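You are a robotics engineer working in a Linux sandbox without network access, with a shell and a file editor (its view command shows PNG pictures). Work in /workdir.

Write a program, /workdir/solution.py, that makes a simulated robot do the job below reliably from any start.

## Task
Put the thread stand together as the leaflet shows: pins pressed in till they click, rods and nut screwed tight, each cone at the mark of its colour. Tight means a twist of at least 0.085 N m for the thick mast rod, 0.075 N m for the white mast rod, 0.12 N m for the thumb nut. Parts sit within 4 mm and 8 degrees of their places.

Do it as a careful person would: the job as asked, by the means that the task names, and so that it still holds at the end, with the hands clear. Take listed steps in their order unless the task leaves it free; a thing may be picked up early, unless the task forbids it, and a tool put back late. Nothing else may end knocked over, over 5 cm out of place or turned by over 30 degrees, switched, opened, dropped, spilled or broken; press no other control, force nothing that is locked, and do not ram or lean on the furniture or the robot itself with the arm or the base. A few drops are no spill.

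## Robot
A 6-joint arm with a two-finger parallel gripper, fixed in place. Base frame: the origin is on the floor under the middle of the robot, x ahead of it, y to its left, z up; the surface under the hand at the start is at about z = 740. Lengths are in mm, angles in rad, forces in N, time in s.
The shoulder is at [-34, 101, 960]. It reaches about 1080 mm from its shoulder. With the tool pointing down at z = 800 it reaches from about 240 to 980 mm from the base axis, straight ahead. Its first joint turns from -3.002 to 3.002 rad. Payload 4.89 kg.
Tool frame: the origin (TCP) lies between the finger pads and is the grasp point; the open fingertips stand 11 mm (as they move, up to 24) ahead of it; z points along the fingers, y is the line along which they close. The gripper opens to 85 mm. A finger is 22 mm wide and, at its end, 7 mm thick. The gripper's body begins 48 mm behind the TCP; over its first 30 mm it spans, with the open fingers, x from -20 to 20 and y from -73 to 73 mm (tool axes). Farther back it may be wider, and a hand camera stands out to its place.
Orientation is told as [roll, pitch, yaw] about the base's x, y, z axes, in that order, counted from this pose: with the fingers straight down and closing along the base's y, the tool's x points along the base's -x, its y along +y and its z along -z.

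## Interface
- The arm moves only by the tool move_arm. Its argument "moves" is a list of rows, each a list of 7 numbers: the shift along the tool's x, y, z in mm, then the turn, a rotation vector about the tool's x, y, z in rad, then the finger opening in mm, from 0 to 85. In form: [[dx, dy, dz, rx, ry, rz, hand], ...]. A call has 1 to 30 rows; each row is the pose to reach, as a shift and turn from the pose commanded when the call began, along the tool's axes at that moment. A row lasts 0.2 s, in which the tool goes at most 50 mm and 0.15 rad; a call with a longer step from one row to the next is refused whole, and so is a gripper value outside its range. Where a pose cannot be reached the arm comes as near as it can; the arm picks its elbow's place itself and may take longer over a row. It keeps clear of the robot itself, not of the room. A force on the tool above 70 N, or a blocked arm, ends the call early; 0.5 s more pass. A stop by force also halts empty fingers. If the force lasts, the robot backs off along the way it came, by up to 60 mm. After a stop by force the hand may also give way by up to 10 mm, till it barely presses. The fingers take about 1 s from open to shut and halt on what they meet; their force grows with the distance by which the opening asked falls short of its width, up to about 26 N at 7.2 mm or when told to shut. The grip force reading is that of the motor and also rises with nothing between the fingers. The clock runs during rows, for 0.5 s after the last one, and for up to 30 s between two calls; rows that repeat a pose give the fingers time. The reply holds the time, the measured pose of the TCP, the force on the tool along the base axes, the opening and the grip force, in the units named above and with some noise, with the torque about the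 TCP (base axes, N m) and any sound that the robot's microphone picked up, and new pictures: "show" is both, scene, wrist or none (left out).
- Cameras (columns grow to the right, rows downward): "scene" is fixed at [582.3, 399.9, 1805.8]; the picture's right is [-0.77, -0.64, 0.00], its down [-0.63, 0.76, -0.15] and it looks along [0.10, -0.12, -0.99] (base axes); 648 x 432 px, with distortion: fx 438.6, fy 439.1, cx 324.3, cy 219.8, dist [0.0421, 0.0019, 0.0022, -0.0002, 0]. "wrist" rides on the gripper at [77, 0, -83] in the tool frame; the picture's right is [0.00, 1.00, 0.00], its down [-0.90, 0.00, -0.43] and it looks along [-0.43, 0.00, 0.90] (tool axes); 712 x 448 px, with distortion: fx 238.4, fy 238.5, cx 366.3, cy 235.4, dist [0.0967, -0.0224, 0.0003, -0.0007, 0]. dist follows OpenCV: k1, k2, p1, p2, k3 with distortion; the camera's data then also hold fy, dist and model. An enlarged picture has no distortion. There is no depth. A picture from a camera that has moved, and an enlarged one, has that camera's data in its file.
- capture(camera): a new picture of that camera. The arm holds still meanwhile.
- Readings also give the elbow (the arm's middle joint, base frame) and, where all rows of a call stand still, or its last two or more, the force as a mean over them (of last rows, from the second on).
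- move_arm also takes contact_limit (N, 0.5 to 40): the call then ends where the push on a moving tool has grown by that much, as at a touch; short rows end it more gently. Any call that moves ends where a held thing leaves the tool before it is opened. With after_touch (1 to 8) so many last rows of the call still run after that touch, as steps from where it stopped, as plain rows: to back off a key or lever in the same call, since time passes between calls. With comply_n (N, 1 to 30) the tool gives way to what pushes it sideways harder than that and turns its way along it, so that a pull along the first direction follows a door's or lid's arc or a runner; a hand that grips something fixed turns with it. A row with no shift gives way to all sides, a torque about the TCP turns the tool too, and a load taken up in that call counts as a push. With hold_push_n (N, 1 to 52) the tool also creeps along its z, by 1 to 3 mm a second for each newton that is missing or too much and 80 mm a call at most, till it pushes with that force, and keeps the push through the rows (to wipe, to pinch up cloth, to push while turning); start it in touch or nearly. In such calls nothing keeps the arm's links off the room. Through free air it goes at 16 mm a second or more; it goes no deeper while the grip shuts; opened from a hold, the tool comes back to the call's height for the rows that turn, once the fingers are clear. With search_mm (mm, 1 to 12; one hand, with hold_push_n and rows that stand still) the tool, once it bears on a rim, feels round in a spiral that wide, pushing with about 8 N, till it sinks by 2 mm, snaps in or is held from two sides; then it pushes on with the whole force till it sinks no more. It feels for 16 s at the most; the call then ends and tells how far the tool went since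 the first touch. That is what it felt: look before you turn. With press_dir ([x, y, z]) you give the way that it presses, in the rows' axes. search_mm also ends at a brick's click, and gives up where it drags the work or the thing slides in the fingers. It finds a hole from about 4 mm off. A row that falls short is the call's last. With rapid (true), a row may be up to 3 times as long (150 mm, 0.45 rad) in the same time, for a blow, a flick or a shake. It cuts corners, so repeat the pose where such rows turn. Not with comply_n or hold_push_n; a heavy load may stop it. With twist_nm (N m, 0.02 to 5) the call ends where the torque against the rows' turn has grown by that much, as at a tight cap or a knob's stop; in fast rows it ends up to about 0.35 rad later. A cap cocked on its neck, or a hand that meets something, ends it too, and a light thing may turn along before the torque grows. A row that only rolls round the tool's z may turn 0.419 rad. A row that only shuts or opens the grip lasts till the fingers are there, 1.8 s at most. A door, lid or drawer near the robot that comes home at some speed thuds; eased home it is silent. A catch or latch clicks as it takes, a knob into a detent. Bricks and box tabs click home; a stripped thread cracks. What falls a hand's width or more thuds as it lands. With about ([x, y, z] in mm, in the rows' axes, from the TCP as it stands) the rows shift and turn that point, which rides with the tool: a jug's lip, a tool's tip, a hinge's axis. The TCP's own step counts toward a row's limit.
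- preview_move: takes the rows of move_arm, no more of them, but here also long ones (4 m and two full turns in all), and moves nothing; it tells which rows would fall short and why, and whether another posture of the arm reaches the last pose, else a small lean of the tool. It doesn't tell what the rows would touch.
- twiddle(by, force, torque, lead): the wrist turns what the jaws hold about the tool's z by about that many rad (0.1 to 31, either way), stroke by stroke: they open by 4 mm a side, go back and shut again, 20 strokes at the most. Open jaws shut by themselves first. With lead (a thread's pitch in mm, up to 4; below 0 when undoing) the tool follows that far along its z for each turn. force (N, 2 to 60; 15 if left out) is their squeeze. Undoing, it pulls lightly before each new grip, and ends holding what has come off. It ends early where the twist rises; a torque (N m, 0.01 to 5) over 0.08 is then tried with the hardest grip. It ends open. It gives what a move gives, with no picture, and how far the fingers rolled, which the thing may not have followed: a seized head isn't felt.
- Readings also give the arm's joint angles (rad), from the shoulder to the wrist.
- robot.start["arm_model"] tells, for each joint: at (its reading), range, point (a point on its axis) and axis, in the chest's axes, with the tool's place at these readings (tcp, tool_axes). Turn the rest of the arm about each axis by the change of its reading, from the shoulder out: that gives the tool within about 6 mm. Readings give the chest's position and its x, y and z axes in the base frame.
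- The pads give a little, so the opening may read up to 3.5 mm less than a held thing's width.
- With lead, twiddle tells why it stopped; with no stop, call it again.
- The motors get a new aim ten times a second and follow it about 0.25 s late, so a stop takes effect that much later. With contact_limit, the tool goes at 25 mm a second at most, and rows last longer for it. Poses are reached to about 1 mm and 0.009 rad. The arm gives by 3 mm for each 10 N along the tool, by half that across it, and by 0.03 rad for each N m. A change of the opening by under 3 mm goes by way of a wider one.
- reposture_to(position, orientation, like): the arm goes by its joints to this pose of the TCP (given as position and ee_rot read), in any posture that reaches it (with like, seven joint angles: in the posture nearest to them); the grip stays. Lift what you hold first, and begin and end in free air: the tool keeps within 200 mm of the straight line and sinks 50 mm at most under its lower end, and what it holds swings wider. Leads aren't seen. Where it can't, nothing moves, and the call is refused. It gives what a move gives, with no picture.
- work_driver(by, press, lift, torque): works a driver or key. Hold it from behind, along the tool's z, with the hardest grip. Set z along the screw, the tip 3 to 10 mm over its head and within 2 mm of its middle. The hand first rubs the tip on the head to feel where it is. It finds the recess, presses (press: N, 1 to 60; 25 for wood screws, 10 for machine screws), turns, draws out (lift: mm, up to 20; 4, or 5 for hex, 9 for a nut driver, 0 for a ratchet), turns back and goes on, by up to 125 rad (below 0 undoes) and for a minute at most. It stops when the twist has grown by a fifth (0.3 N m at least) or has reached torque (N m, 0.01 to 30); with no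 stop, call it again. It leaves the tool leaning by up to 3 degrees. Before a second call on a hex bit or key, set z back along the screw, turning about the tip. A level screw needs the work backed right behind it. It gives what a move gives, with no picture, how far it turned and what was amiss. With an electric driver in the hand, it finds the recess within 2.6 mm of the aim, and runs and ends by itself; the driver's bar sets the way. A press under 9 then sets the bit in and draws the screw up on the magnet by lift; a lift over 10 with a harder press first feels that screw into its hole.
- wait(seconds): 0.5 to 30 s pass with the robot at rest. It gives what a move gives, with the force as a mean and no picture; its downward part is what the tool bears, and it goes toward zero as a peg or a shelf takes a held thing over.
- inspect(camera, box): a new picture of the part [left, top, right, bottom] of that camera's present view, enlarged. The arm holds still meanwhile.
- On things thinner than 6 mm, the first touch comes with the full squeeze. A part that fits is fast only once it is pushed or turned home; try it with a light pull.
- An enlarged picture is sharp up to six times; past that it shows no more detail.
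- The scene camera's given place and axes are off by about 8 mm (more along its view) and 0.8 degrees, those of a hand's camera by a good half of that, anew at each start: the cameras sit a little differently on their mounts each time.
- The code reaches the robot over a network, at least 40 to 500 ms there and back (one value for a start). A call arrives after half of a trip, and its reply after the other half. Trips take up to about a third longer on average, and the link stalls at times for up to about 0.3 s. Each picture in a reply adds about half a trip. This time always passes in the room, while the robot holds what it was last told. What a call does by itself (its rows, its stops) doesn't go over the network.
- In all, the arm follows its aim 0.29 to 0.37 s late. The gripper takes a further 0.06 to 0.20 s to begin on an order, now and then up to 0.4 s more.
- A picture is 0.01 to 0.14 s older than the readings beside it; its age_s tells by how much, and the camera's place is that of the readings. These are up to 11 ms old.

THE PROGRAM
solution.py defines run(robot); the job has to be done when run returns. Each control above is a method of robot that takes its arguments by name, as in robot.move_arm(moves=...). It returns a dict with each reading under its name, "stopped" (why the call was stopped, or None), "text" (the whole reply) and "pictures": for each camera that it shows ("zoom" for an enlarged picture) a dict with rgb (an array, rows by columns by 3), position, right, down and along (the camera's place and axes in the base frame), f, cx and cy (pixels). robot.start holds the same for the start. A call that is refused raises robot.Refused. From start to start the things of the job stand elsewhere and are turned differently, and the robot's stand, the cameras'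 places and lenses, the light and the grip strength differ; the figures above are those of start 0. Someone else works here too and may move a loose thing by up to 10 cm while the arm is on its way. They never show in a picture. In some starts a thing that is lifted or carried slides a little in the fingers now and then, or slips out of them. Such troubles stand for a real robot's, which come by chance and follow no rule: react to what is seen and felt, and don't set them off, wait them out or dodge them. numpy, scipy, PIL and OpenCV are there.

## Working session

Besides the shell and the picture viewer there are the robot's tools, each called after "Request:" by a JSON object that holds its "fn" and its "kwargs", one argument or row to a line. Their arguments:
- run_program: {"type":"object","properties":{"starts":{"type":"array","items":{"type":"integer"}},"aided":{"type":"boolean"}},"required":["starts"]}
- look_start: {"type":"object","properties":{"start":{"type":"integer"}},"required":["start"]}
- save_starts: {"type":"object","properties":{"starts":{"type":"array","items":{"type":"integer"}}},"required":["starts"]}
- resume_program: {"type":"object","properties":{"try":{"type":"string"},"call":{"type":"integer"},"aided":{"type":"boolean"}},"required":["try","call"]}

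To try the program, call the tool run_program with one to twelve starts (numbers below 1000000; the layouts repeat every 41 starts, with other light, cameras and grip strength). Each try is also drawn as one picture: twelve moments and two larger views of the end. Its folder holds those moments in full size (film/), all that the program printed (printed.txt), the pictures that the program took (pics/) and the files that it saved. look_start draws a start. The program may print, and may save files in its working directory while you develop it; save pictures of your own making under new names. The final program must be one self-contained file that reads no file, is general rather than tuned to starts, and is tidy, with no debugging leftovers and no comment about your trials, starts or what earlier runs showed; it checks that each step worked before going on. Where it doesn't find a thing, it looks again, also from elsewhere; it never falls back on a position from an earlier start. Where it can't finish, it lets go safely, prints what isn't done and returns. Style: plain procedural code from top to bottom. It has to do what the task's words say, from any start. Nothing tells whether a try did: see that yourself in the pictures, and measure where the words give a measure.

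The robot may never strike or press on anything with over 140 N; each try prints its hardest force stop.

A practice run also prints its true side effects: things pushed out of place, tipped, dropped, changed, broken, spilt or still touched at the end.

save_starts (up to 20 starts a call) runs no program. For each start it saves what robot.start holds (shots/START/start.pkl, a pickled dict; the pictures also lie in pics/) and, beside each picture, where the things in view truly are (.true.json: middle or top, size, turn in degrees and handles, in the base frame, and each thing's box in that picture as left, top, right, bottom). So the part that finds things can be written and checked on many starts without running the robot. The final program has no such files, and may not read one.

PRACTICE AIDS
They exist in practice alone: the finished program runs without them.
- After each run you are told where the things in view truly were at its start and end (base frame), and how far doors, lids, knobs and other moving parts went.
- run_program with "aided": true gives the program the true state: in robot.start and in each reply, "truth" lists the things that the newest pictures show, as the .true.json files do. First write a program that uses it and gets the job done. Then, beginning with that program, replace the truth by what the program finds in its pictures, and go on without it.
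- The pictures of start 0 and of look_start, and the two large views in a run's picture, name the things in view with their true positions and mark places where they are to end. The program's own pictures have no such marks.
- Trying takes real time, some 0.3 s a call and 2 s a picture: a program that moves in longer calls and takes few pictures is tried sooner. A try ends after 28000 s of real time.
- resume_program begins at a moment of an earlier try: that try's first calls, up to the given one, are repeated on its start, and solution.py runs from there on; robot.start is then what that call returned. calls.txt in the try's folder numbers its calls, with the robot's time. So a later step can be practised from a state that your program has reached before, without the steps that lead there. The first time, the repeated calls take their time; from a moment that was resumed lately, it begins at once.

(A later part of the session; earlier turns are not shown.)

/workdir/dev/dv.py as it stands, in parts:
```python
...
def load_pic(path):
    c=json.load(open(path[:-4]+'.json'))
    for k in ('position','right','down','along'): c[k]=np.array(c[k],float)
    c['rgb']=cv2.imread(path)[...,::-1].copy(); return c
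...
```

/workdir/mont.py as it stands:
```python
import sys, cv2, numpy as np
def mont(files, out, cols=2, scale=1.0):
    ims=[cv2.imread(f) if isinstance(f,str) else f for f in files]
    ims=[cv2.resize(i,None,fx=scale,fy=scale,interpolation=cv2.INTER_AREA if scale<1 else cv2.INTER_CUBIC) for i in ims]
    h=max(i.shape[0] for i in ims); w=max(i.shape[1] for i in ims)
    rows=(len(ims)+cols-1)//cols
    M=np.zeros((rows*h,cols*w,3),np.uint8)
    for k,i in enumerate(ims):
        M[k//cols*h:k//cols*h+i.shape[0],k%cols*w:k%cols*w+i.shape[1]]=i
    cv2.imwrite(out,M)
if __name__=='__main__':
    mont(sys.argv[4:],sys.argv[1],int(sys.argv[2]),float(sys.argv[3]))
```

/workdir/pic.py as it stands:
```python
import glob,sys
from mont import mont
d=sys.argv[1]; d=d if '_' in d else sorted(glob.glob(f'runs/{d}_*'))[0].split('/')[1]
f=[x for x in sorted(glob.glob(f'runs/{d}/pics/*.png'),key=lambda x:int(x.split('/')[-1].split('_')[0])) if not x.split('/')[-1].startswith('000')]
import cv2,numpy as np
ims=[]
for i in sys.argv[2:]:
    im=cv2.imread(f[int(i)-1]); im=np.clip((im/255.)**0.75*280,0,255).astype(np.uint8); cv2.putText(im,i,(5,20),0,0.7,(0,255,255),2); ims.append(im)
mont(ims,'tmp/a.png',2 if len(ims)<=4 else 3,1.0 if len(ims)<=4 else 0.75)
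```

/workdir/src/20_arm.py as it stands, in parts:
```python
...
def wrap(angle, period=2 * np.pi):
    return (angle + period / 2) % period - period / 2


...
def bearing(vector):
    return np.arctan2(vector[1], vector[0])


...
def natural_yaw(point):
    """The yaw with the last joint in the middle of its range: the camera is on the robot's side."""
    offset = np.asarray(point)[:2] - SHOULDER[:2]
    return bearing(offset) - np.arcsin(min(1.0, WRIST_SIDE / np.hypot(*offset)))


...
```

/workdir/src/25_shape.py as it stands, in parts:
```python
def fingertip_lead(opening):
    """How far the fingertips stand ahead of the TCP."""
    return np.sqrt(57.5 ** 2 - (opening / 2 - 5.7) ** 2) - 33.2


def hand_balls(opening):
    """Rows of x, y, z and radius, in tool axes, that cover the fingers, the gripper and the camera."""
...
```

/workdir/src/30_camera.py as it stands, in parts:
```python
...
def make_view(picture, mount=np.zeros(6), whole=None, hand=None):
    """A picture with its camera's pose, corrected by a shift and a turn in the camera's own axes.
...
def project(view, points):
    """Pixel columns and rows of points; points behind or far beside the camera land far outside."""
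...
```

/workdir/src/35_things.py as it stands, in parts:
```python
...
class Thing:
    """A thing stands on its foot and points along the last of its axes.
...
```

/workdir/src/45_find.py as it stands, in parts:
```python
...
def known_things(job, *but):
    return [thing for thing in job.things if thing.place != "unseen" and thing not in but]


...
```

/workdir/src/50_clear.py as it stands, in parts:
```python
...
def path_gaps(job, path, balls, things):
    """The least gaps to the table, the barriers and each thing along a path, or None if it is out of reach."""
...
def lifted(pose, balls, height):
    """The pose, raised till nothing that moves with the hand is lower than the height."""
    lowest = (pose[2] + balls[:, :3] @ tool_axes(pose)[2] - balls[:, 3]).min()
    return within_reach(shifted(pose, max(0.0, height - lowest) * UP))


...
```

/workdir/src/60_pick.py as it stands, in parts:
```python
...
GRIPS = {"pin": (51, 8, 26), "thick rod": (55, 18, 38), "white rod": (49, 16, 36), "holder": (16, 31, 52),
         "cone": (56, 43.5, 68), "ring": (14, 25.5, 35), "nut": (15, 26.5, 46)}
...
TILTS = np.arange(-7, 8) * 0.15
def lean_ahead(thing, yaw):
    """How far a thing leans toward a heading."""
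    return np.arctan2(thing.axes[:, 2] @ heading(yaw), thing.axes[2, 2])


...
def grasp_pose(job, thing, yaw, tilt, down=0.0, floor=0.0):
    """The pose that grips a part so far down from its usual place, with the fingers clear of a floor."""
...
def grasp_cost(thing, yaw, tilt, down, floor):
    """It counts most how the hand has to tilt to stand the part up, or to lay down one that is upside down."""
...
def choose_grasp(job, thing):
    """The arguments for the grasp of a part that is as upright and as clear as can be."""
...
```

```bash
cd /workdir && cat tr.sh summ.py | head -80; cat dev/trace.py dev/dropper.py; ls runs/021_start7 | head -60
```

```text
#!/bin/bash
# tr.sh RUN_startS FROM TO [grep-v pattern]
d=/workdir/runs/$1; [ -d "$d" ] || d=$(ls -d /workdir/runs/$1_* | head -1)
awk -v a=${2:-0} -v b=${3:-9999} '{n=substr($1,2)+0} n>=a && n<=b' $d/trace.txt | grep -v "\. wait\|> choose_\|> travel\|> mean_tw\|> take_aim\|> locate_st\|> refresh\|< choose_\|${4:-zzzz}" | sed "s/{'contact_limit': \([0-9.]*\)}/L\1/; s/stopped in row \([0-9]*\): the force on the tool changed.*/TOUCH r\1/; s/ t=[0-9.]*//; s/ Tz=[-0-9.]*//; s/, / /g; s/tool-frame //; s/ tyaw=.*//; s/\. move/m/; s/  */ /g" | cut -c1-150
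"""summ.py RUN [startS] [-a]: one line for each step that was not plain"""
import sys,glob,re
pat=f"runs/{sys.argv[1]}_"+(sys.argv[2] if len(sys.argv)>2 and sys.argv[2][0]=='s' else '*')
def num(s): return [float(x) for x in re.findall(r'-?\d+\.?\d*',s)]
for d in sorted(glob.glob(pat),key=lambda x:int(x.split('start')[1])):
    print('==',d[5:]); cur=None; out=[]
    for l in open(d+'/trace.txt'):
        m=re.match(r'\[(\d+)\] +(.*)',l)
        if not m: out.append(['TB '+l.rstrip()[:150],True]); continue
        n,t=m.groups()
        if t.startswith('> do_step'): cur=[f"{n} {t[10:]}:",False]; out.append(cur); touches=0
        if cur is None:
            if t.startswith('!'): out.append([f"{n} {t[:100]}",True])
            continue
        if t.startswith('< touch_down'): cur[0]+=f" {num(t)[0]:.1f}"; touches+=1; cur[1]|=touches>2
        elif t.startswith('INHAND'):
            mv=num(t.split('moved')[1].split('lean')[0]); e=num(t.split('true-est')[1]) if 'true-est' in t else None
            if 'UNSEEN' in t or max(map(abs,mv))>2.5 or (e and max(map(abs,e[:3]))>2):
                cur[0]+=f" [{'UNSEEN ' if 'UNSEEN' in t else ''}p{t.split()[2]} mv{mv[0]},{mv[2]} lean{num(t.split('lean')[1])[0]}"+(f" err{e[0]},{e[2]} tilt{e[3]:.0f}]" if e else ']'); cur[1]=True
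        elif t.startswith('RIM') and num(t.split('q=')[1])[0]<0.5: cur[0]+=f" rimq{num(t.split('q=')[1])[0]}"; cur[1]=True
        elif re.match(r'< (start_thread|press_held_pin|slide_down) False',t): cur[0]+='F'; cur[1]=True
        elif t.startswith('> follow_ch'): cur[0]+='c' if float(cur[0].split()[-1])<3.6 else ''
        elif t.startswith('> press_with'): cur[0]+=' tips'; cur[1]=True
        elif t.startswith('> search'): cur[0]+=' search'; cur[1]=True
        elif t.startswith('> put_on'): cur[0]+=f' putdown@{n}'; cur[1]=True
        elif t.startswith('! do_step'): cur[0]+=f" !{n} {t[10:70]}"; cur[1]=True
        elif t.startswith('DROP') or t.startswith('NOTE'): cur[0]+=' '+t[:170]; cur[1]=True
        elif t.startswith('< mean_twist') and '-t' in sys.argv: cur[0]+=f" T{num(t)[0]:.2f}"; cur[1]=True
    for s,odd in out:
        if odd or '-a' in sys.argv: print('  ',s[:420])


# ======== development tracing
import time as _time, pickle as _pickle, traceback as _tb
np.set_printoptions(precision=1, suppress=True, linewidth=200)
_LOG=open('trace.txt','w'); _S={'n':0,'depth':0,'truth':None,'job':None,'pic':0}
def _log(*a):
    _LOG.write(f"[{_S['n']}] "+'  '*_S['depth']+' '.join(str(x) for x in a)+'\n'); _LOG.flush()
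_KIND={'thread stand base':'base','cone holder':'holder','thread guide ring':'ring','spool pin':'pin','thick mast rod':'thick rod','white mast rod':'white rod','thumb nut':'nut','pin block':'rack'}
def _name(t): return _KIND.get(t['name'],t['name'].replace('thread ',''))
def _true(th):
    if not _S['truth']: return ''
    mid=point_on(th,th.shape.height/2)
    c=[(np.linalg.norm(np.array(t['centre'])-mid),i) for i,t in enumerate(_S['truth']) if _name(t)==th.name]
    if not c: return 'true:-'
    t=_S['truth'][min(c)[1]]
    return f"true-est={np.array(t['centre'])-mid} ttilt={t.get('tilt')} tyaw={t.get('yaw')}"
def _fmt(x):
    if isinstance(x,Thing): return f"<{x.name} {x.place} {x.foot} lean{np.degrees(np.arccos(np.clip(x.axes[2,2],-1,1))):.1f}>"
    if isinstance(x,np.ndarray) and x.shape==(5,): return f"{x[:3]}/{x[3]:.2f}/{x[4]:.2f}"
    if isinstance(x,(list,tuple)): return '['+' '.join(_fmt(y) for y in x[:4])+']'
    if isinstance(x,SimpleNamespace): return getattr(x,'name','')
    if isinstance(x,float): return f"{x:.3f}"
    return str(x)[:60]
class _Robot:
    def __init__(s,r): s.r=r; s.start=r.start; s.Refused=r.Refused
    def __getattr__(s,k):
        f=getattr(s.r,k)
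        def g(**kw):
            _S['n']+=1; r=f(**kw)
            if r.get('pictures'):
                _S['pic']+=1
                if 'truth' in r: _S['truth']=r['truth']
            else:
                std=('time_s','position','ee_rot','wrist_force','ft_torque','gripper_width','grasp_force','joint angles','elbow','chest','joints allow','stopped','mean force')
                extra=[l[:110] for l in r['text'].split('\n') if not l.startswith(std)]
                o={a:b for a,b in kw.items() if a!='moves'}
                _log(f". {k[:4]} {len(kw.get('moves',[]))} {o or ''} t={r['time_s']} p={r['position']} F={r.get('mean force',r['wrist_force'])} Tz={r['ft_torque'][2]} w={r['gripper_width']} {str(r['stopped'] or '')[:110]} {extra or ''}")
            return r
        return g
def _wrap(name):
    f=globals()[name]
    def g(*a,**k):
        _log('>',name,*[_fmt(x) for x in a[1:]]); _S['depth']+=1; t=_time.time()
        try: r=f(*a,**k)
        except Trouble as e:
            _S['depth']-=1; _log('!',name,e)
            if 'slipped out' in str(e) and not hasattr(e,'seen'):
                e.seen=1; job=a[0]; job.robot.wait(seconds=3); job.robot.capture(camera='wrist'); w=_S['truth'] or []; job.robot.capture(camera='scene')
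                _log('DROP',str(e),'tcp',job.tcp,'base',job.base.foot,{(t['name'],*t['centre'],t.get('tilt')) for t in w+(_S['truth'] or []) if _name(t) in str(e)})
            raise
        _S['depth']-=1
        if r is not None or _time.time()-t>20: _log('<',name,_fmt(r),f"{_time.time()-t:.0f}s")
        return r
    globals()[name]=g
for _n in 'get_bearings calibrate_hand_camera search refresh travel choose_grasp pick_up let_go put_on_table choose_seating touch_down slide_down feel_into_place holds_against_pull press_held_pin start_thread come_over screw_tight seat_part check_seated do_step locate_stand mean_twist press_with_fingertips gauge_grip follow_chamfer examine new_spots'.split():
    if _n in globals(): _wrap(_n)
_confirm,_fit_things,_note_sighting=confirm,fit_things,note_sighting
def fit_things(*a,**k):
    q=_fit_things(*a,**k); _S['q']=q; return q
def confirm(job,view,things,*a,**k):
    f0=things[0].foot.copy(); ok=_confirm(job,view,things,*a,**k)
    _log('confirm' if ok else 'UNCONFIRMED','pic',_S['pic'],_fmt(things[0]),f"q={_S['q']:.2f} moved={things[0].foot-f0}",_true(things[0]))
    return ok
def note_sighting(job,seen):
    if any(t.name==seen.name and t.place=='unseen' for t in job.things): _log('SIGHTED',_fmt(seen),_true(seen))
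    _note_sighting(job,seen)
_measure_grip,_fit_held,_locate_rim=measure_grip,fit_held,locate_rim
def fit_held(view,thing,slide):
    r=_fit_held(view,thing,slide)
    if slide is None: _S['view']=view; _S['fits']=[]
    _S['fits'].append(round(r[0],2)); return r
def measure_grip(job,**k):
    th=job.held; before=copy(th); ok=_measure_grip(job,**k); view=_S['view']
    c=sorted([t for t in _S['truth'] or [] if _name(t)==th.name],key=lambda t:np.linalg.norm(np.array(t['centre'])-middle_of(th)))
    _log('INHAND' if ok else 'INHAND-UNSEEN','pic',_S['pic'],th.name,'q0',_S['fits'][0],'q',max(_S['fits']),'moved',(middle_of(th)-middle_of(before))@job.axes,'lean %.1f'%np.degrees(np.arccos(min(1,th.axes[2,2]))),
         *(('true-est',(np.array(c[0]['centre'])-middle_of(th))@job.axes,'tilt',c[0]['tilt']) if c else ()))
    _pickle.dump(dict(pic=view.given,whole={'f':view.native_focal},mount=job.mount,hand=view.hand,thing=vars(before),truth=c[:1],others=[vars(t) for t in known_things(job,th)]),open(f"grip{_S['pic']:03d}.pkl",'wb'))
    return ok
def locate_rim(job,step):
    p=_locate_rim(job,step)
    if step.support is not job.base: _log('RIM pic',_S['pic'],f"q={_S['q']:.2f}",'seen-model',p-seat_point(step,SEATS[step.kind][0]),'model',_true(step.support))
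    return p
_run=run
def run(robot):
    try: _run(_Robot(robot))
    except Exception: _log(_tb.format_exc()); raise

_best_posture,_settle,_new_spots2,_examine2=best_posture,settle,new_spots,examine
def best_posture(views,thing,others,places):
    q,t=_best_posture(views,thing,others,places); _S['views']=views
    _pickle.dump(dict(views=[(v.given,v.hand) for v in views],mount=_S['job'].mount,wood=_S['job'].hand_wood,whole={'f':views[0].native_focal},things=[vars(o) for o in others],places=list(places),thing=vars(t),truth=_S['truth']),open(f"exam{_S['pic']:03d}.pkl",'wb'))
    _log('POSTURE pic',_S['pic'],f"q={q:.2f}",_fmt(t),len(places),_true(t)); return q,t
def examine(job,thing,spot,slope):
    _S['job']=job; ok=_examine2(job,thing,spot,slope)
    _log('NOTE',f"found(lean{np.degrees(np.arccos(np.clip(thing.axes[2,2],-1,1))):.0f} {_true(thing).split('tyaw')[0]})" if ok else 'no'); return ok
def new_spots(job,view):
    r=_new_spots2(job,view); im=view.rgb[...,::-1].copy()
    for p in r: cv2.circle(im,np.int32(project(view,p)).tolist(),25,(0,255,255),1)
    cv2.imwrite(f"spots{_S['pic']:03d}.png",im); _log('NOTE',len(r),'spots'); return r


# ======== practice: let each part fall once while it is being carried
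_D={'done':set(),'rng':None}
_send_rows=send_rows
def send_rows(job,poses,**options):
    if _D['rng'] is None: _D['rng']=np.random.default_rng(int(abs(job.tcp[0]+job.robot.start['pictures']['scene']['position'][0])*100)+SEED)
    rng=_D['rng']; th=job.held
    if (th and id(th) not in _D['done'] and th.kind in KINDS and not options and len(poses)>5 and height_span(th)[0]>job.table+40):
        _D['done'].add(id(th))
        if rng.random()<CHANCE:
            k=rng.integers(2,len(poses)); poses=[np.array(p) for p in poses[:k]]; keep=job.opening
            job.held=None; _send_rows(job,poses+[poses[-1]]*2)
            if rng.random()<TILTED: _send_rows(job,[poses[-1]+[0,0,3*i,0,0.1*i] for i in (1,2,3,3)])
            w=job.grip_width+4; a=rng.uniform(-6,6)
            note_reply(job,job.robot.move_arm(moves=[[i*a,0,0,0,0,0,w] for i in (1,2,3,4)])); adopt_measured_pose(job)
            set_fingers(job,0); job.held=th; note_reply(job,job.reply); check_held(job)
            return 'dropped'
    return _send_rows(job,poses,**options)
calls.txt
exam033.pkl
exam059.pkl
exam094.pkl
exam126.pkl
exam151.pkl
exam184.pkl
exam190.pkl
exam217.pkl
exam223.pkl
film
film.png
grip040.pkl
grip068.pkl
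grip072.pkl
grip076.pkl
grip101.pkl
grip105.pkl
grip109.pkl
grip133.pkl
grip160.pkl
grip165.pkl
grip198.pkl
grip230.pkl
grip234.pkl
grip238.pkl
grip242.pkl
grip246.pkl
grip250.pkl
grip254.pkl
pics
printed.txt
solution.py
spots030.png
spots056.png
spots091.png
spots123.png
spots148.png
spots181.png
spots214.png
trace.txt
```

```bash
cd /workdir && ./tr.sh 021_start7 717 750 | cut -c1-220
```

```text
[717] m 6 L6 p=[733.2 439.1 790.9] F=[-0.1 0.7 -0.2] w=29.6 
[717] > seat_part holder
[717] > put_on_table
[718] m 19 L6 p=[734.5 440.1 878.8] F=[0.6 -0.1 -0.9] w=29.6 
[719] m 13 p=[722.4 439.6 878.7] F=[-0.1 1.1 0.2] w=29.6 
[720] m 3 L6 p=[722.9 438.8 870.1] F=[0.6 0.4 -0.3] w=29.6 
[721] INHAND pic 230 holder q0 0.89 q 0.89 moved [ 0. -0.7 0.9] lean 97.8 true-est [-0.2 -0.2 -1.8] tilt 98
[722] m 18 L6 p=[722.3 438.5 788.0] F=[0.5 -0.1 -0.6] w=29.6 
[723] m 15 L2.5 p=[722.3 439.8 766.4] F=[0.2 -0.1 0.6] w=29.6 
[724] m 14 L2.5 p=[722.6 439.9 766.0] F=[0.3 -0.3 0.2] w=29.6 TOUCH r3
[725] > let_go loose
[726] m 1 p=[722.0 439.1 766.1] F=[0.06 0.04 -0.05] w=43.8 
[727] m 11 L6 p=[721.5 439.5 814.9] F=[1.1 -0.2 -0.6] w=43.8 
[727] ! seat_part the holder has to be gripped anew
[727] ! do_step the holder has to be gripped anew
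[727] > do_step holder
[727] > pick_up <holder loose [726.8 422.7 756.1] lean98.5>
[728] m 1 p=[721.6 439.4 814.9] F=[0.02 0.03 -0.14] w=52.5 
[729] m 12 L6 p=[722.9 439.2 865.7] F=[-0.1 0.2 0.5] w=52.5 
[730] m 6 p=[722.2 443.4 866.7] F=[-0.6 -0.6 1.2] w=52.5 
[731] confirm pic 231 <holder loose [726.3 423.5 756.1] lean98.5> q=0.65 moved=[-0.5 0.8 0. ] true-est=[ 0.3 -0.7 0.6] ttilt=98
[731] confirm pic 231 <green cone loose [826.2 388.5 739.5] lean0.0> q=0.76 moved=[-0.2 0.5 0. ] true-est=[ 0.8 -1.5 -0. ] ttilt=0
[731] confirm pic 231 <blue cone loose [604.2 475.6 739.5] lean0.0> q=0.81 moved=[-0.2 -0.4 0. ] true-est=[ 0.8 0.4 -0. ] ttilt=0
[732] confirm pic 232 <holder loose [726.4 423.4 756.1] lean98.5> q=0.85 moved=[ 0.1 -0.1 0. ] true-est=[ 0.3 -0.6 0.6] ttilt=98
[732] confirm pic 232 <holder loose [726.4 423.4 756.1] lean98.5> q=0.86 moved=[0. 0. 0.] true-est=[ 0.3 -0.6 0.6] ttilt=98
[733] m 13 L6 p=[720.6 443.8 811.3] F=[-0.1 0.3 0.2] w=52.5 
[734] confirm pic 233 <holder loose [726.4 423.8 756.1] lean98.5> q=0.79 moved=[0. 0.4 0. ] true-est=[ 0.3 -0.9 0.6] ttilt=98
[734] confirm pic 233 <holder loose [726.4 423.8 756.1] lean98.5> q=0.79 moved=[0. 0. 0.] true-est=[ 0.3 -0.9 0.6] ttilt=98
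[735] m 10 L4 p=[720.7 444.0 765.3] F=[0.0 -0.1 -0.8] w=52.5 
[736] m 1 p=[720.9 444.1 766.0] F=[0.35 -0.22 0.67] w=29.7 
[737] m 6 L6 p=[720.8 444.1 790.9] F=[-0.2 1.0 -0.1] w=29.7 
[737] > seat_part holder
[737] > put_on_table
[738] m 19 L6 p=[720.5 443.5 877.6] F=[-0.7 0.0 -0.2] w=29.7 
[739] m 2 p=[721.1 426.2 878.4] F=[-0.8 -0.1 0.6] w=29.7 
[740] m 3 L6 p=[720.3 427.4 869.7] F=[-0.5 -0.6 -0.2] w=29.7 
[741] INHAND pic 234 holder q0 0.95 q 0.95 moved [0.1 0.1 0.3] lean 96.5 true-est [-1.1 -0.5 0.4] tilt 98
[742] m 18 L6 p=[721.3 427.1 786.9] F=[0.0 -0.1 -0.1] w=29.7 
[743] m 15 L2.5 p=[721.5 427.2 766.1] F=[-0.3 -0.5 0.8] w=29.7 TOUCH r15
[744] > let_go loose
[745] m 1 p=[721.5 427.1 766.1] F=[0.04 -0.1 -0.08] w=43.5 
[746] m 12 L6 p=[721.6 427.6 816.1] F=[-0.3 0.2 0.6] w=43.5 
[746] ! seat_part the holder has to be gripped anew
[746] ! do_step the holder has to be gripped anew
[746] > do_step holder
[746] > pick_up <holder loose [726.2 406.3 756. ] lean98.3>
[747] m 1 p=[721.6 427.6 816.1] F=[-0.24 -0.23 -0.04] w=51.8 
[748] m 12 L6 p=[722.2 426.7 866.8] F=[-0.1 -0.2 0.4] w=51.8 
[749] m 2 p=[721.7 427.2 867.0] F=[0.6 -0.4 -0.8] w=51.8 
[750] confirm pic 235 <holder loose [726.2 406. 756. ] lean98.3> q=0.61 moved=[-0. -0.3 0. ] true-est=[-0.1 -1.3 0.5] ttilt=98
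[750] confirm pic 235 <green cone loose [825.9 388.4 739.5] lean0.0> q=0.74 moved=[-0.3 -0.1 0. ] true-est=[ 1.1 -1.4 -0. ] ttilt=0
[750] confirm pic 235 <blue cone loose [604.1 475.5 739.5] lean0.0> q=0.83 moved=[-0.1 -0. 0. ] true-est=[ 0.9 0.5 -0. ] ttilt=0
```

```bash
cd /workdir && cat dev/dv.py; cat > dev/t_cg.py <<'E'
import sys,pickle; sys.path.insert(0,'dev')
from dv import *
def job_from(p):
    d=pickle.load(open(p,'rb')); things=[]
    for o in d['things']+[d['thing']]:
        t=Thing(o['kind'],o['foot'],o['axes'],o['colour'],o['place']); things.append(t)
    job=SimpleNamespace(things=things,table=things[0].foot[2],barriers=[],base=things[0],rack=things[1],held=None,opening=85,width=85)
    return job,things[-1],d
if __name__=='__main__':
    job,th,d=job_from(sys.argv[1]); print(th.name,th.foot,th.axes[:,2],natural_yaw(th.foot))
    g=choose_grasp(job,th); print('chosen',np.round(g,2),grasp_cost(th,*g))
    balls=hand_balls(GRIPS[th.kind][2]); axis=th.axes[:,2]
    for yaw in bearing(axis)+np.array([0,np.pi]):
        for tilt in TILTS:
            pose=grasp_pose(job,th,yaw,tilt); 
            gaps=path_gaps(job,[lifted(pose,balls,job.table+104),pose],balls,known_things(job,th))
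            print(f"{wrap(yaw-natural_yaw(th.foot)):.2f} {tilt:.2f} later {tilt+lean_ahead(th,yaw):.2f} cost {grasp_cost(th,yaw,tilt,0,0):.1f} z {pose[2]:.1f}",None if gaps is None else (np.round(gaps[:2],1),round(gaps[2:].min(),1),known_things(job,th)[gaps[2:].argmin()].name))
E
python3 dev/t_cg.py runs/021_start7/exam223.pkl
```

```text
"""dev helper: exec the source pieces"""
import glob, pickle, json, sys, os, time
sys.path.insert(0,'/workdir')
for f in sorted(glob.glob('/workdir/src/*.py')):
    exec(compile(open(f).read(), f, 'exec'))
make_thing=Thing
np.set_printoptions(precision=2, suppress=True, linewidth=170)
from mont import mont
def load_pic(path):
    c=json.load(open(path[:-4]+'.json'))
    for k in ('position','right','down','along'): c[k]=np.array(c[k],float)
    c['rgb']=cv2.imread(path)[...,::-1].copy(); return c
def draw(view, things, others=(), scale=1, colour=(0,255,255), im=None, box=None):
    if im is None: im=cv2.resize(np.clip((view.rgb[...,::-1]/255.)**0.75*290,0,255).astype(np.uint8),None,fx=scale,fy=scale,interpolation=cv2.INTER_CUBIC)
    for t in things:
        o=visible_part(outline_of(t,view),view,[*things,*others])
        for u,v in (project(view,o[:,:3])+0.5)*scale-0.5: cv2.circle(im,(int(round(u)),int(round(v))),0 if scale==1 else 1,colour,-1)
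    return im
def crop(im,view,thing,scale=1,size=(420,420)):
    c=(project(view,point_on(thing,thing.shape.height/2))+0.5)*scale
    return cv2.getRectSubPix(im,size,(float(c[0]),float(c[1])))
KIND={'thread stand base':'base','cone holder':'holder','thread guide ring':'ring','spool pin':'pin','thick mast rod':'thick rod','white mast rod':'white rod','thumb nut':'nut','pin block':'rack'}
def true_things(truth):
    out=[]
    for t in truth:
        k=KIND.get(t['name'],'cone' if t['name'].endswith('thread cone') else None)
        if k is None: continue
        yaw=np.radians(t['yaw']+{'base':210,'rack':90}.get(k,0))
        out.append(Thing(k,[*t['centre'][:2],t['foot_top_z'][0]],turned(yaw),t['name'].split()[0] if k=='cone' else None))
    return out
holder [751.68 439.15 755.5 ] [-0.99  0.06 -0.15] 0.4014036262128634
chosen [6.22 0.15 0.   0.  ] 19.20475239322866
2.67 -1.05 later 0.67 cost 18.2 z 761.9 (array([  2.6, 932. ]), np.float64(-25.0), 'blue cone')
2.67 -0.90 later 0.82 cost 20.0 z 763.9 (array([  3., 932.]), np.float64(-8.9), 'blue cone')
2.67 -0.75 later 0.97 cost 21.8 z 765.4 (array([  3.3, 932. ]), np.float64(8.2), 'blue cone')
2.67 -0.60 later 1.12 cost 23.6 z 766.3 (array([  3.6, 932. ]), np.float64(24.9), 'blue cone')
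2.67 -0.45 later 1.27 cost 25.4 z 766.6 (array([  3.8, 932. ]), np.float64(42.1), 'blue cone')
2.67 -0.30 later 1.42 cost 27.2 z 766.4 (array([  3.9, 932. ]), np.float64(57.9), 'green cone')
2.67 -0.15 later 1.57 cost 29.0 z 765.5 (array([  4., 932.]), np.float64(42.7), 'green cone')
2.67 0.00 later 1.72 cost 30.8 z 765.1 (array([  5., 932.]), np.float64(29.2), 'green cone')
2.67 0.15 later 1.87 cost 32.6 z 765.5 (array([  4., 932.]), np.float64(18.4), 'green cone')
2.67 0.30 later 2.02 cost 34.4 z 766.4 (array([  3.9, 932. ]), np.float64(11.3), 'green cone')
2.67 0.45 later 2.17 cost 36.2 z 766.6 (array([  3.8, 932. ]), np.float64(9.6), 'green cone')
2.67 0.60 later 2.32 cost 38.0 z 766.3 None
2.67 0.75 later 2.47 cost 39.8 z 765.4 None
2.67 0.90 later 2.62 cost 41.6 z 763.9 None
2.67 1.05 later 2.77 cost 43.4 z 761.9 None
-0.47 -1.05 later -2.77 cost 33.6 z 761.9 None
-0.47 -0.90 later -2.62 cost 31.8 z 763.9 None
-0.47 -0.75 later -2.47 cost 30.0 z 765.4 None
-0.47 -0.60 later -2.32 cost 28.2 z 766.3 None
-0.47 -0.45 later -2.17 cost 26.4 z 766.6 (array([  3.8, 932. ]), np.float64(26.0), 'green cone')
-0.47 -0.30 later -2.02 cost 24.6 z 766.4 (array([  3.9, 932. ]), np.float64(38.8), 'green cone')
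-0.47 -0.15 later -1.87 cost 22.8 z 765.5 (array([  4., 932.]), np.float64(50.8), 'green cone')
-0.47 0.00 later -1.72 cost 21.0 z 765.1 (array([  5., 932.]), np.float64(34.1), 'blue cone')
-0.47 0.15 later -1.57 cost 19.2 z 765.5 (array([  4., 932.]), np.float64(15.7), 'blue cone')
-0.47 0.30 later -1.42 cost 17.4 z 766.4 (array([  3.9, 932. ]), np.float64(-1.5), 'blue cone')
-0.47 0.45 later -1.27 cost 15.6 z 766.6 (array([  3.8, 932. ]), np.float64(-15.3), 'blue cone')
-0.47 0.60 later -1.12 cost 13.8 z 766.3 (array([  3.6, 932. ]), np.float64(-19.5), 'blue cone')
-0.47 0.75 later -0.97 cost 12.0 z 765.4 (array([  3.3, 932. ]), np.float64(-21.2), 'blue cone')
-0.47 0.90 later -0.82 cost 10.2 z 763.9 (array([ -4.9, 932. ]), np.float64(-22.6), 'blue cone')
-0.47 1.05 later -0.67 cost 8.4 z 761.9 (array([-26., 932.]), np.float64(-25.0), 'blue cone')
```

```bash
cd /workdir && ./tr.sh 021_start8 240 280 | cut -c1-170; ls runs/021_start8/exam*
```

```text
[244] m 10 p=[449.8 -180.8 1039.5] F=[0.6 -0.1 0.4] w=85.7 
[244] > new_spots 
[244] < new_spots [[ 569.6 -566.8 739.9] [ 588.4 -236.1 739.9] [ 547. -262.6 739.9] [ 515.9 -429. 739.9]] 0s
[244] NOTE 4 spots
[244] > examine <pin unseen [ 576. -285.3 858.9] lean17.0> [ 547. -262.6 739.9] [-0. -0.1 1. ]
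[245] m 20 p=[574.9 -256.4 952.6] F=[0.8 0.5 -0.9] w=85.7 
[247] m 20 p=[524.6 -245.0 953.9] F=[0.2 -0.2 -0.4] w=85.7 
[249] m 20 p=[540.1 -294.2 954.4] F=[0.2 0.8 0.3] w=85.7 
[250] POSTURE pic 62 q=0.65 <pin loose [ 579.6 -298.5 758.8] lean88.6> 4 true-est=[-1.4 1.3 0.4] ttilt=90
[251] m 5 p=[549.2 -301.5 869.6] F=[-0.2 -0.1 0.4] w=85.7 
[253] m 20 p=[561.9 -280.2 930.3] F=[0.2 0.3 0.0] w=85.7 
[255] m 20 p=[546.0 -276.5 929.9] F=[-0.4 1.0 -0.4] w=85.7 
[256] < examine True 23s
[256] NOTE found(lean90 true-est=[-0.7 0.7 0.5] ttilt=90 )
[256] < search None 32s
[256] > pick_up <pin loose [ 579. -297.9 759.6] lean90.2>
[257] m 1 p=[546.1 -276.5 929.9] F=[0.1 0.08 0.03] w=26.0 
[258] m 22 p=[535.0 -256.9 872.8] F=[-0.6 0.7 -0.4] w=26.0 
[259] confirm pic 66 <pin loose [ 579. -297.9 759.6] lean90.2> q=0.61 moved=[0. 0. 0.] true-est=[-0.6 0.8 0.5] ttilt=90
[260] confirm pic 67 <pin loose [ 579.2 -298. 759.6] lean90.2> q=0.97 moved=[ 0.2 -0.2 0. ] true-est=[-0.9 0.8 0.5] ttilt=90
[260] confirm pic 67 <pin loose [ 579.2 -298. 759.6] lean90.2> q=0.97 moved=[-0. 0. 0.] true-est=[-0.9 0.8 0.5] ttilt=90
[261] m 14 L6 p=[535.7 -256.7 808.3] F=[-1.3 -2.4 1.6] w=26.0 
[262] confirm pic 68 <pin loose [ 579.8 -298.6 759.6] lean90.2> q=0.96 moved=[ 0.6 -0.6 0. ] true-est=[-1.6 1.3 0.5] ttilt=90
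[262] confirm pic 68 <pin loose [ 579.8 -298.6 759.6] lean90.2> q=0.97 moved=[ 0. -0. 0.] true-est=[-1.6 1.3 0.5] ttilt=90
[263] m 7 L4 p=[536.3 -257.3 802.5] F=[-1.1 -3.0 -1.1] w=26.0 TOUCH r3
[263] ! pick_up the fingers met something on their way to the pin
[263] ! do_step the fingers met something on their way to the pin
[263] > do_step pin
[263] > pick_up <pin loose [ 579.8 -298.6 759.6] lean90.2>
[264] m 1 p=[536.4 -257.3 802.8] F=[-1.96 -2.03 -1.54] w=26.0 
[265] m 16 L6 p=[536.3 -257.1 873.7] F=[0.3 -0.1 0.1] w=26.5 
[266] confirm pic 69 <pin loose [ 578.3 -297.8 759.6] lean90.2> q=0.51 moved=[-1.4 0.8 0. ] true-est=[-0.2 0.4 0.5] ttilt=90
[267] confirm pic 70 <pin loose [ 579.1 -298.3 759.6] lean90.2> q=0.95 moved=[ 0.8 -0.5 0. ] true-est=[-0.9 1.1 0.5] ttilt=90
[267] confirm pic 70 <pin loose [ 579.1 -298.3 759.6] lean90.2> q=0.95 moved=[-0. -0. 0.] true-est=[-0.9 1.1 0.5] ttilt=90
[268] m 14 L6 p=[535.3 -256.0 810.7] F=[-1.4 -2.4 2.1] w=26.1 
[269] confirm pic 71 <pin loose [ 579.8 -298.6 759.6] lean90.2> q=0.99 moved=[ 0.7 -0.3 0. ] true-est=[-1.6 1.3 0.5] ttilt=90
[269] confirm pic 71 <pin loose [ 579.8 -298.6 759.6] lean90.2> q=0.99 moved=[0. 0. 0.] true-est=[-1.6 1.3 0.5] ttilt=90
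[270] m 7 L4 p=[536.5 -257.4 806.6] F=[-1.8 -2.0 -1.6] w=26.1 TOUCH r3
[270] ! pick_up the fingers met something on their way to the pin
[270] ! do_step the fingers met something on their way to the pin
[270] > do_step pin
[270] > pick_up <pin loose [ 579.8 -298.6 759.6] lean90.2>
[271] m 1 p=[536.7 -256.9 806.6] F=[-0.94 -2.42 -1.35] w=26.1 
[272] m 15 L6 p=[537.2 -256.5 873.1] F=[-0.4 -0.5 -0.6] w=26.4 
[273] UNCONFIRMED pic 72 <pin loose [ 579.8 -298.6 759.6] lean90.2> q=0.50 moved=[0. 0. 0.] true-est=[-1.6 1.3 0.5] ttilt=90
[274] confirm pic 73 <pin loose [ 579. -298. 759.6] lean90.2> q=0.98 moved=[-0.8 0.6 0. ] true-est=[-0.8 0.8 0.5] ttilt=90
[274] confirm pic 73 <pin loose [ 579. -298. 759.6] lean90.2> q=0.98 moved=[ 0. -0. 0.] true-est=[-0.8 0.8 0.5] ttilt=90
[275] confirm pic 74 <pin loose [ 578.9 -298. 759.6] lean90.2> q=0.96 moved=[-0.1 0. 0. ] true-est=[-0.7 0.7 0.5] ttilt=90
[275] confirm pic 74 <pin loose [ 578.9 -298. 759.6] lean90.2> q=0.96 moved=[-0. 0. 0.] true-est=[-0.7 0.7 0.5] ttilt=90
[276] m 14 L6 p=[536.0 -257.2 810.1] F=[-1.8 -2.1 1.6] w=25.9 
[277] confirm pic 75 <pin loose [ 580.1 -298.7 759.6] lean90.2> q=0.99 moved=[ 1.2 -0.7 0. ] true-est=[-1.9 1.4 0.5] ttilt=90
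[277] confirm pic 75 <pin loose [ 580.1 -298.7 759.6] lean90.2> q=0.99 moved=[0. 0. 0.] true-est=[-1.9 1.4 0.5] ttilt=90
[278] m 7 L4 p=[537.0 -257.1 807.2] F=[-2.1 -2.6 -2.4] w=25.9 TOUCH r2
[278] ! pick_up the fingers met something on their way to the pin
[278] ! do_step the fingers met something on their way to the pin
[278] > do_step pin
[278] > pick_up <pin loose [ 580.1 -298.7 759.6] lean90.2>
[279] m 1 p=[537.1 -257.0 807.4] F=[-1.56 -1.86 -1.42] w=25.9 
[280] m 15 L6 p=[536.7 -256.0 875.0] F=[-0.4 -0.1 -0.5] w=26.2 
runs/021_start8/exam033.pkl
runs/021_start8/exam062.pkl
```

```bash
cd /workdir && python3 pic.py 021_start8 66 68 && cat > dev/t_cg2.py <<'E'
import sys; sys.path.insert(0,'dev')
from t_cg import *
job,th,d=job_from('runs/021_start8/exam062.pkl')
th.foot=np.array([579.8,-298.6,759.6])
for t in job.things[:-1]:
    if np.linalg.norm(t.foot-th.foot)<200: print(t.name,t.place,t.foot)
print(th.axes[:,2]); g=choose_grasp(job,th); print(g); pose=grasp_pose(job,th,*g); print(pose)
for t in d['truth']: print(t['name'],t['centre'],t.get('tilt'))
E
python3 dev/t_cg2.py; grep -n "^2[56][0-9]" runs/021_start8/calls.txt | head -20 | cut -c1-200
```

```text
base done [ 565.92 -235.3   739.92]
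thick rod done [ 566.07 -235.42  755.92]
pin loose [ 534.18 -469.25  744.92]
[-0.69  0.72  0.02]
(np.float64(5.676322725947992), np.float64(0.8999999999999999), 0, 0)
[ 536.81 -256.42  780.51   -0.61    0.9 ]
thread stand base [565.0, -235.0, 754.0] 0
cone holder [916.0, -320.0, 758.0] 0
red thread cone [798.0, -297.0, 782.0] 0
cone holder [866.0, -227.0, 758.0] 0
green thread cone [777.0, -438.0, 782.0] 0
cone holder [773.0, -82.0, 758.0] 0
blue thread cone [753.0, -165.0, 782.0] 0
thread guide ring [354.0, -360.0, 746.0] 0
spool pin [554.0, -272.0, 760.0] 90
spool pin [533.0, -469.0, 780.0] 0
spool pin [550.0, -511.0, 780.0] 0
thick mast rod [565.0, -235.0, 805.0] 0
white mast rod [591.0, -613.0, 793.0] 0
thumb nut [554.0, -693.0, 748.0] 0
pin block [554.0, -520.0, 750.0] 0
250:250 579.9 s inspect
251:251 588.8 s move_arm
252:252 589.0 s inspect
253:253 594.0 s move_arm
254:254 594.2 s inspect
255:255 599.2 s move_arm
256:256 599.3 s inspect
257:257 602.7 s move_arm
258:258 608.4 s move_arm
259:259 608.6 s capture
260:260 608.9 s inspect
261:261 613.2 s move_arm
262:262 613.4 s inspect
263:263 614.9 s move_arm
264:264 616.0 s move_arm
265:265 620.5 s move_arm
266:266 620.7 s capture
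267:267 621.0 s inspect
268:268 625.3 s move_arm
269:269 625.5 s inspect
```

View /workdir/tmp/a.png

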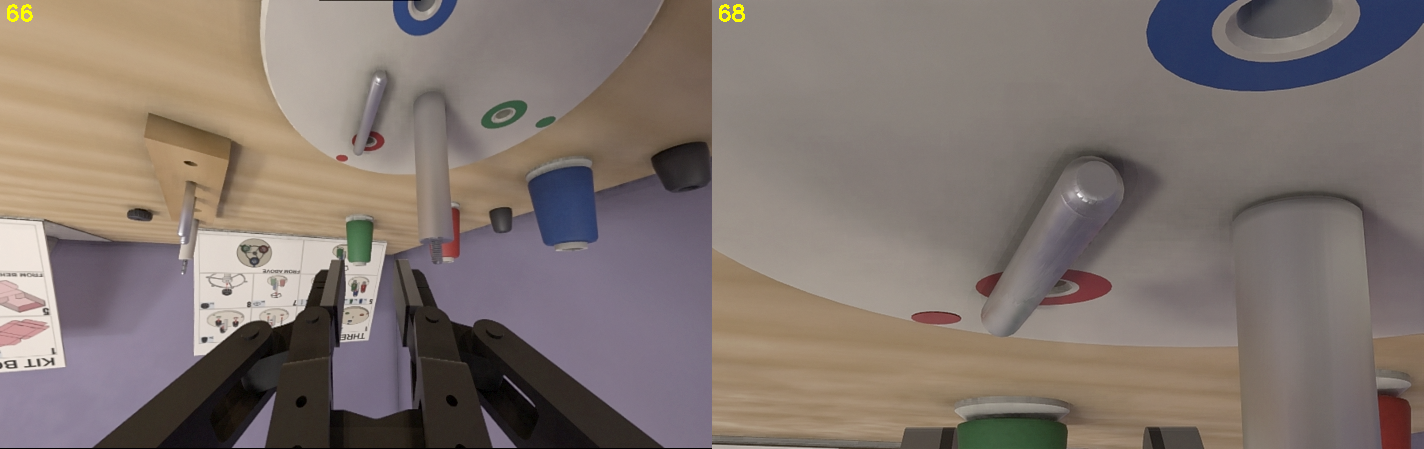

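```bash
cd /workdir && ls runs/021_start8/pics | sed -n '125,140p'; cat pic.py; cat > dev/t_fing.py <<'E'
import sys,glob; sys.path.insert(0,'dev')
from dv import *
d=pickle.load(open('runs/021_start8/exam062.pkl','rb')); mount=d['mount']; given,hand=d['views'][0]
fs=sorted(glob.glob('runs/021_start8/pics/*.png')); f=[x for x in fs if '066' in x or '067' in x]; print(f)
p=load_pic([x for x in f if 'wrist' in x][0])
# put the picture's camera in the tool frame
v0=make_view(given,mount); tcp,axes,_=hand
v=make_view(p,mount); v.centre=(v0.centre-tcp)@axes; v.axes=axes.T@v0.axes
S=5
im=cv2.resize(np.clip((v.rgb[...,::-1]/255.)**0.5*330,0,255).astype(np.uint8),None,fx=S,fy=S,interpolation=cv2.INTER_CUBIC)
half,tip=13,fingertip_lead(26)
for x,col in ((11,(0,255,255)),(7,(0,0,255))):
  for y in (0,7.5,15,22.5):
    for z in (0,10,20,30,40,50):
        u,w=(project(v,[x,half+y,tip-z])+.5)*S; cv2.circle(im,(int(u),int(w)),2,col,-1)
cv2.imwrite('tmp/a.png',im[240*S:400*S,330*S:560*S])
E
python3 dev/t_fing.py
```

```text
285_zoom.json
285_zoom.png
288_zoom.json
288_zoom.png
290_zoom.json
290_zoom.png
292_zoom.json
292_zoom.png
294_zoom.json
294_zoom.png
297_wrist.json
297_wrist.png
298_zoom.json
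298_zoom.png
301_zoom.json
301_zoom.png
import glob,sys
from mont import mont
d=sys.argv[1]; d=d if '_' in d else sorted(glob.glob(f'runs/{d}_*'))[0].split('/')[1]
f=[x for x in sorted(glob.glob(f'runs/{d}/pics/*.png'),key=lambda x:int(x.split('/')[-1].split('_')[0])) if not x.split('/')[-1].startswith('000')]
import cv2,numpy as np
ims=[]
for i in sys.argv[2:]:
    im=cv2.imread(f[int(i)-1]); im=np.clip((im/255.)**0.75*280,0,255).astype(np.uint8); cv2.putText(im,i,(5,20),0,0.7,(0,255,255),2); ims.append(im)
mont(ims,'tmp/a.png',2 if len(ims)<=4 else 3,1.0 if len(ims)<=4 else 0.75)
['runs/021_start8/pics/066_zoom.png', 'runs/021_start8/pics/067_zoom.png']Traceback (most recent call last):
  File "/workdir/dev/t_fing.py", line 5, in <module>
    p=load_pic([x for x in f if 'wrist' in x][0])
               ~~~~~~~~~~~~~~~~~~~~~~~~~~~~~~^^^
IndexError: list index out of range
```

View /workdir/tmp/a.png

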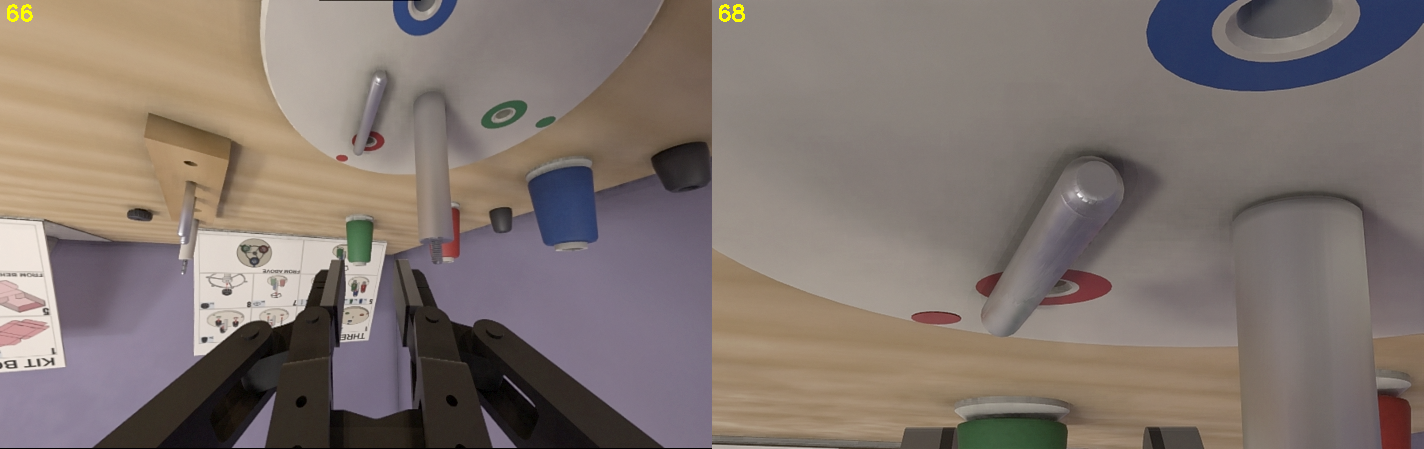

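```bash
cd /workdir && sed -i "s/if '066' in x or '067' in x/if '259_' in x/" dev/t_fing.py && python3 dev/t_fing.py
```

```text
[]Traceback (most recent call last):
  File "/workdir/dev/t_fing.py", line 5, in <module>
    p=load_pic([x for x in f if 'wrist' in x][0])
               ~~~~~~~~~~~~~~~~~~~~~~~~~~~~~~^^^
IndexError: list index out of range
```

View /workdir/tmp/a.png

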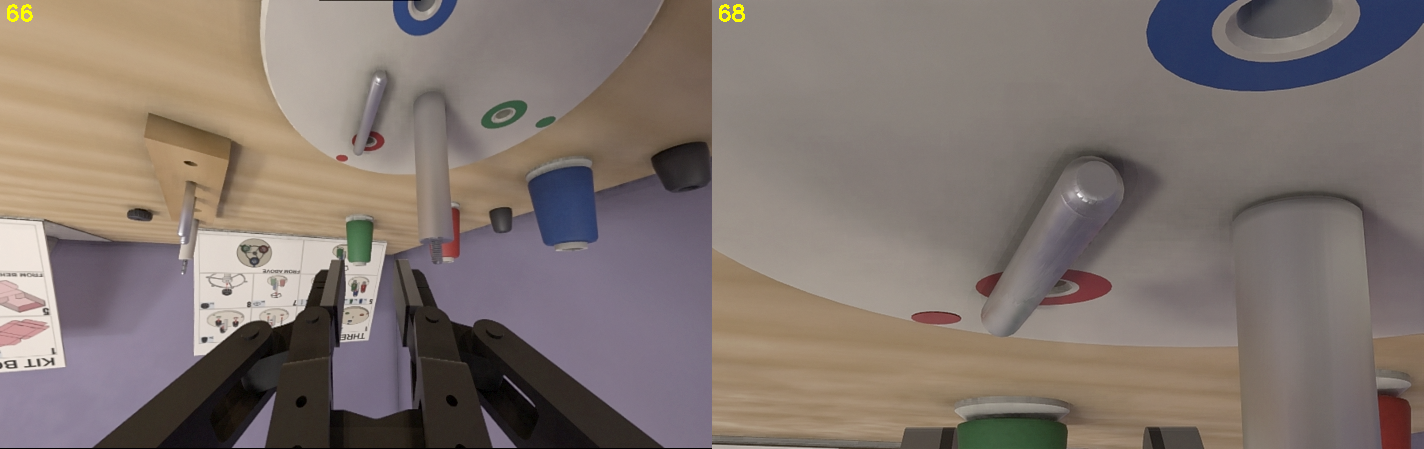

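```bash
cd /workdir && sed -i "s/f=\[x for x in fs if '259_' in x\]/f=[[x for x in fs if not x.split('\/')[-1].startswith('000')][65]]/" dev/t_fing.py && python3 dev/t_fing.py
```

```text
['runs/021_start8/pics/297_wrist.png']
```

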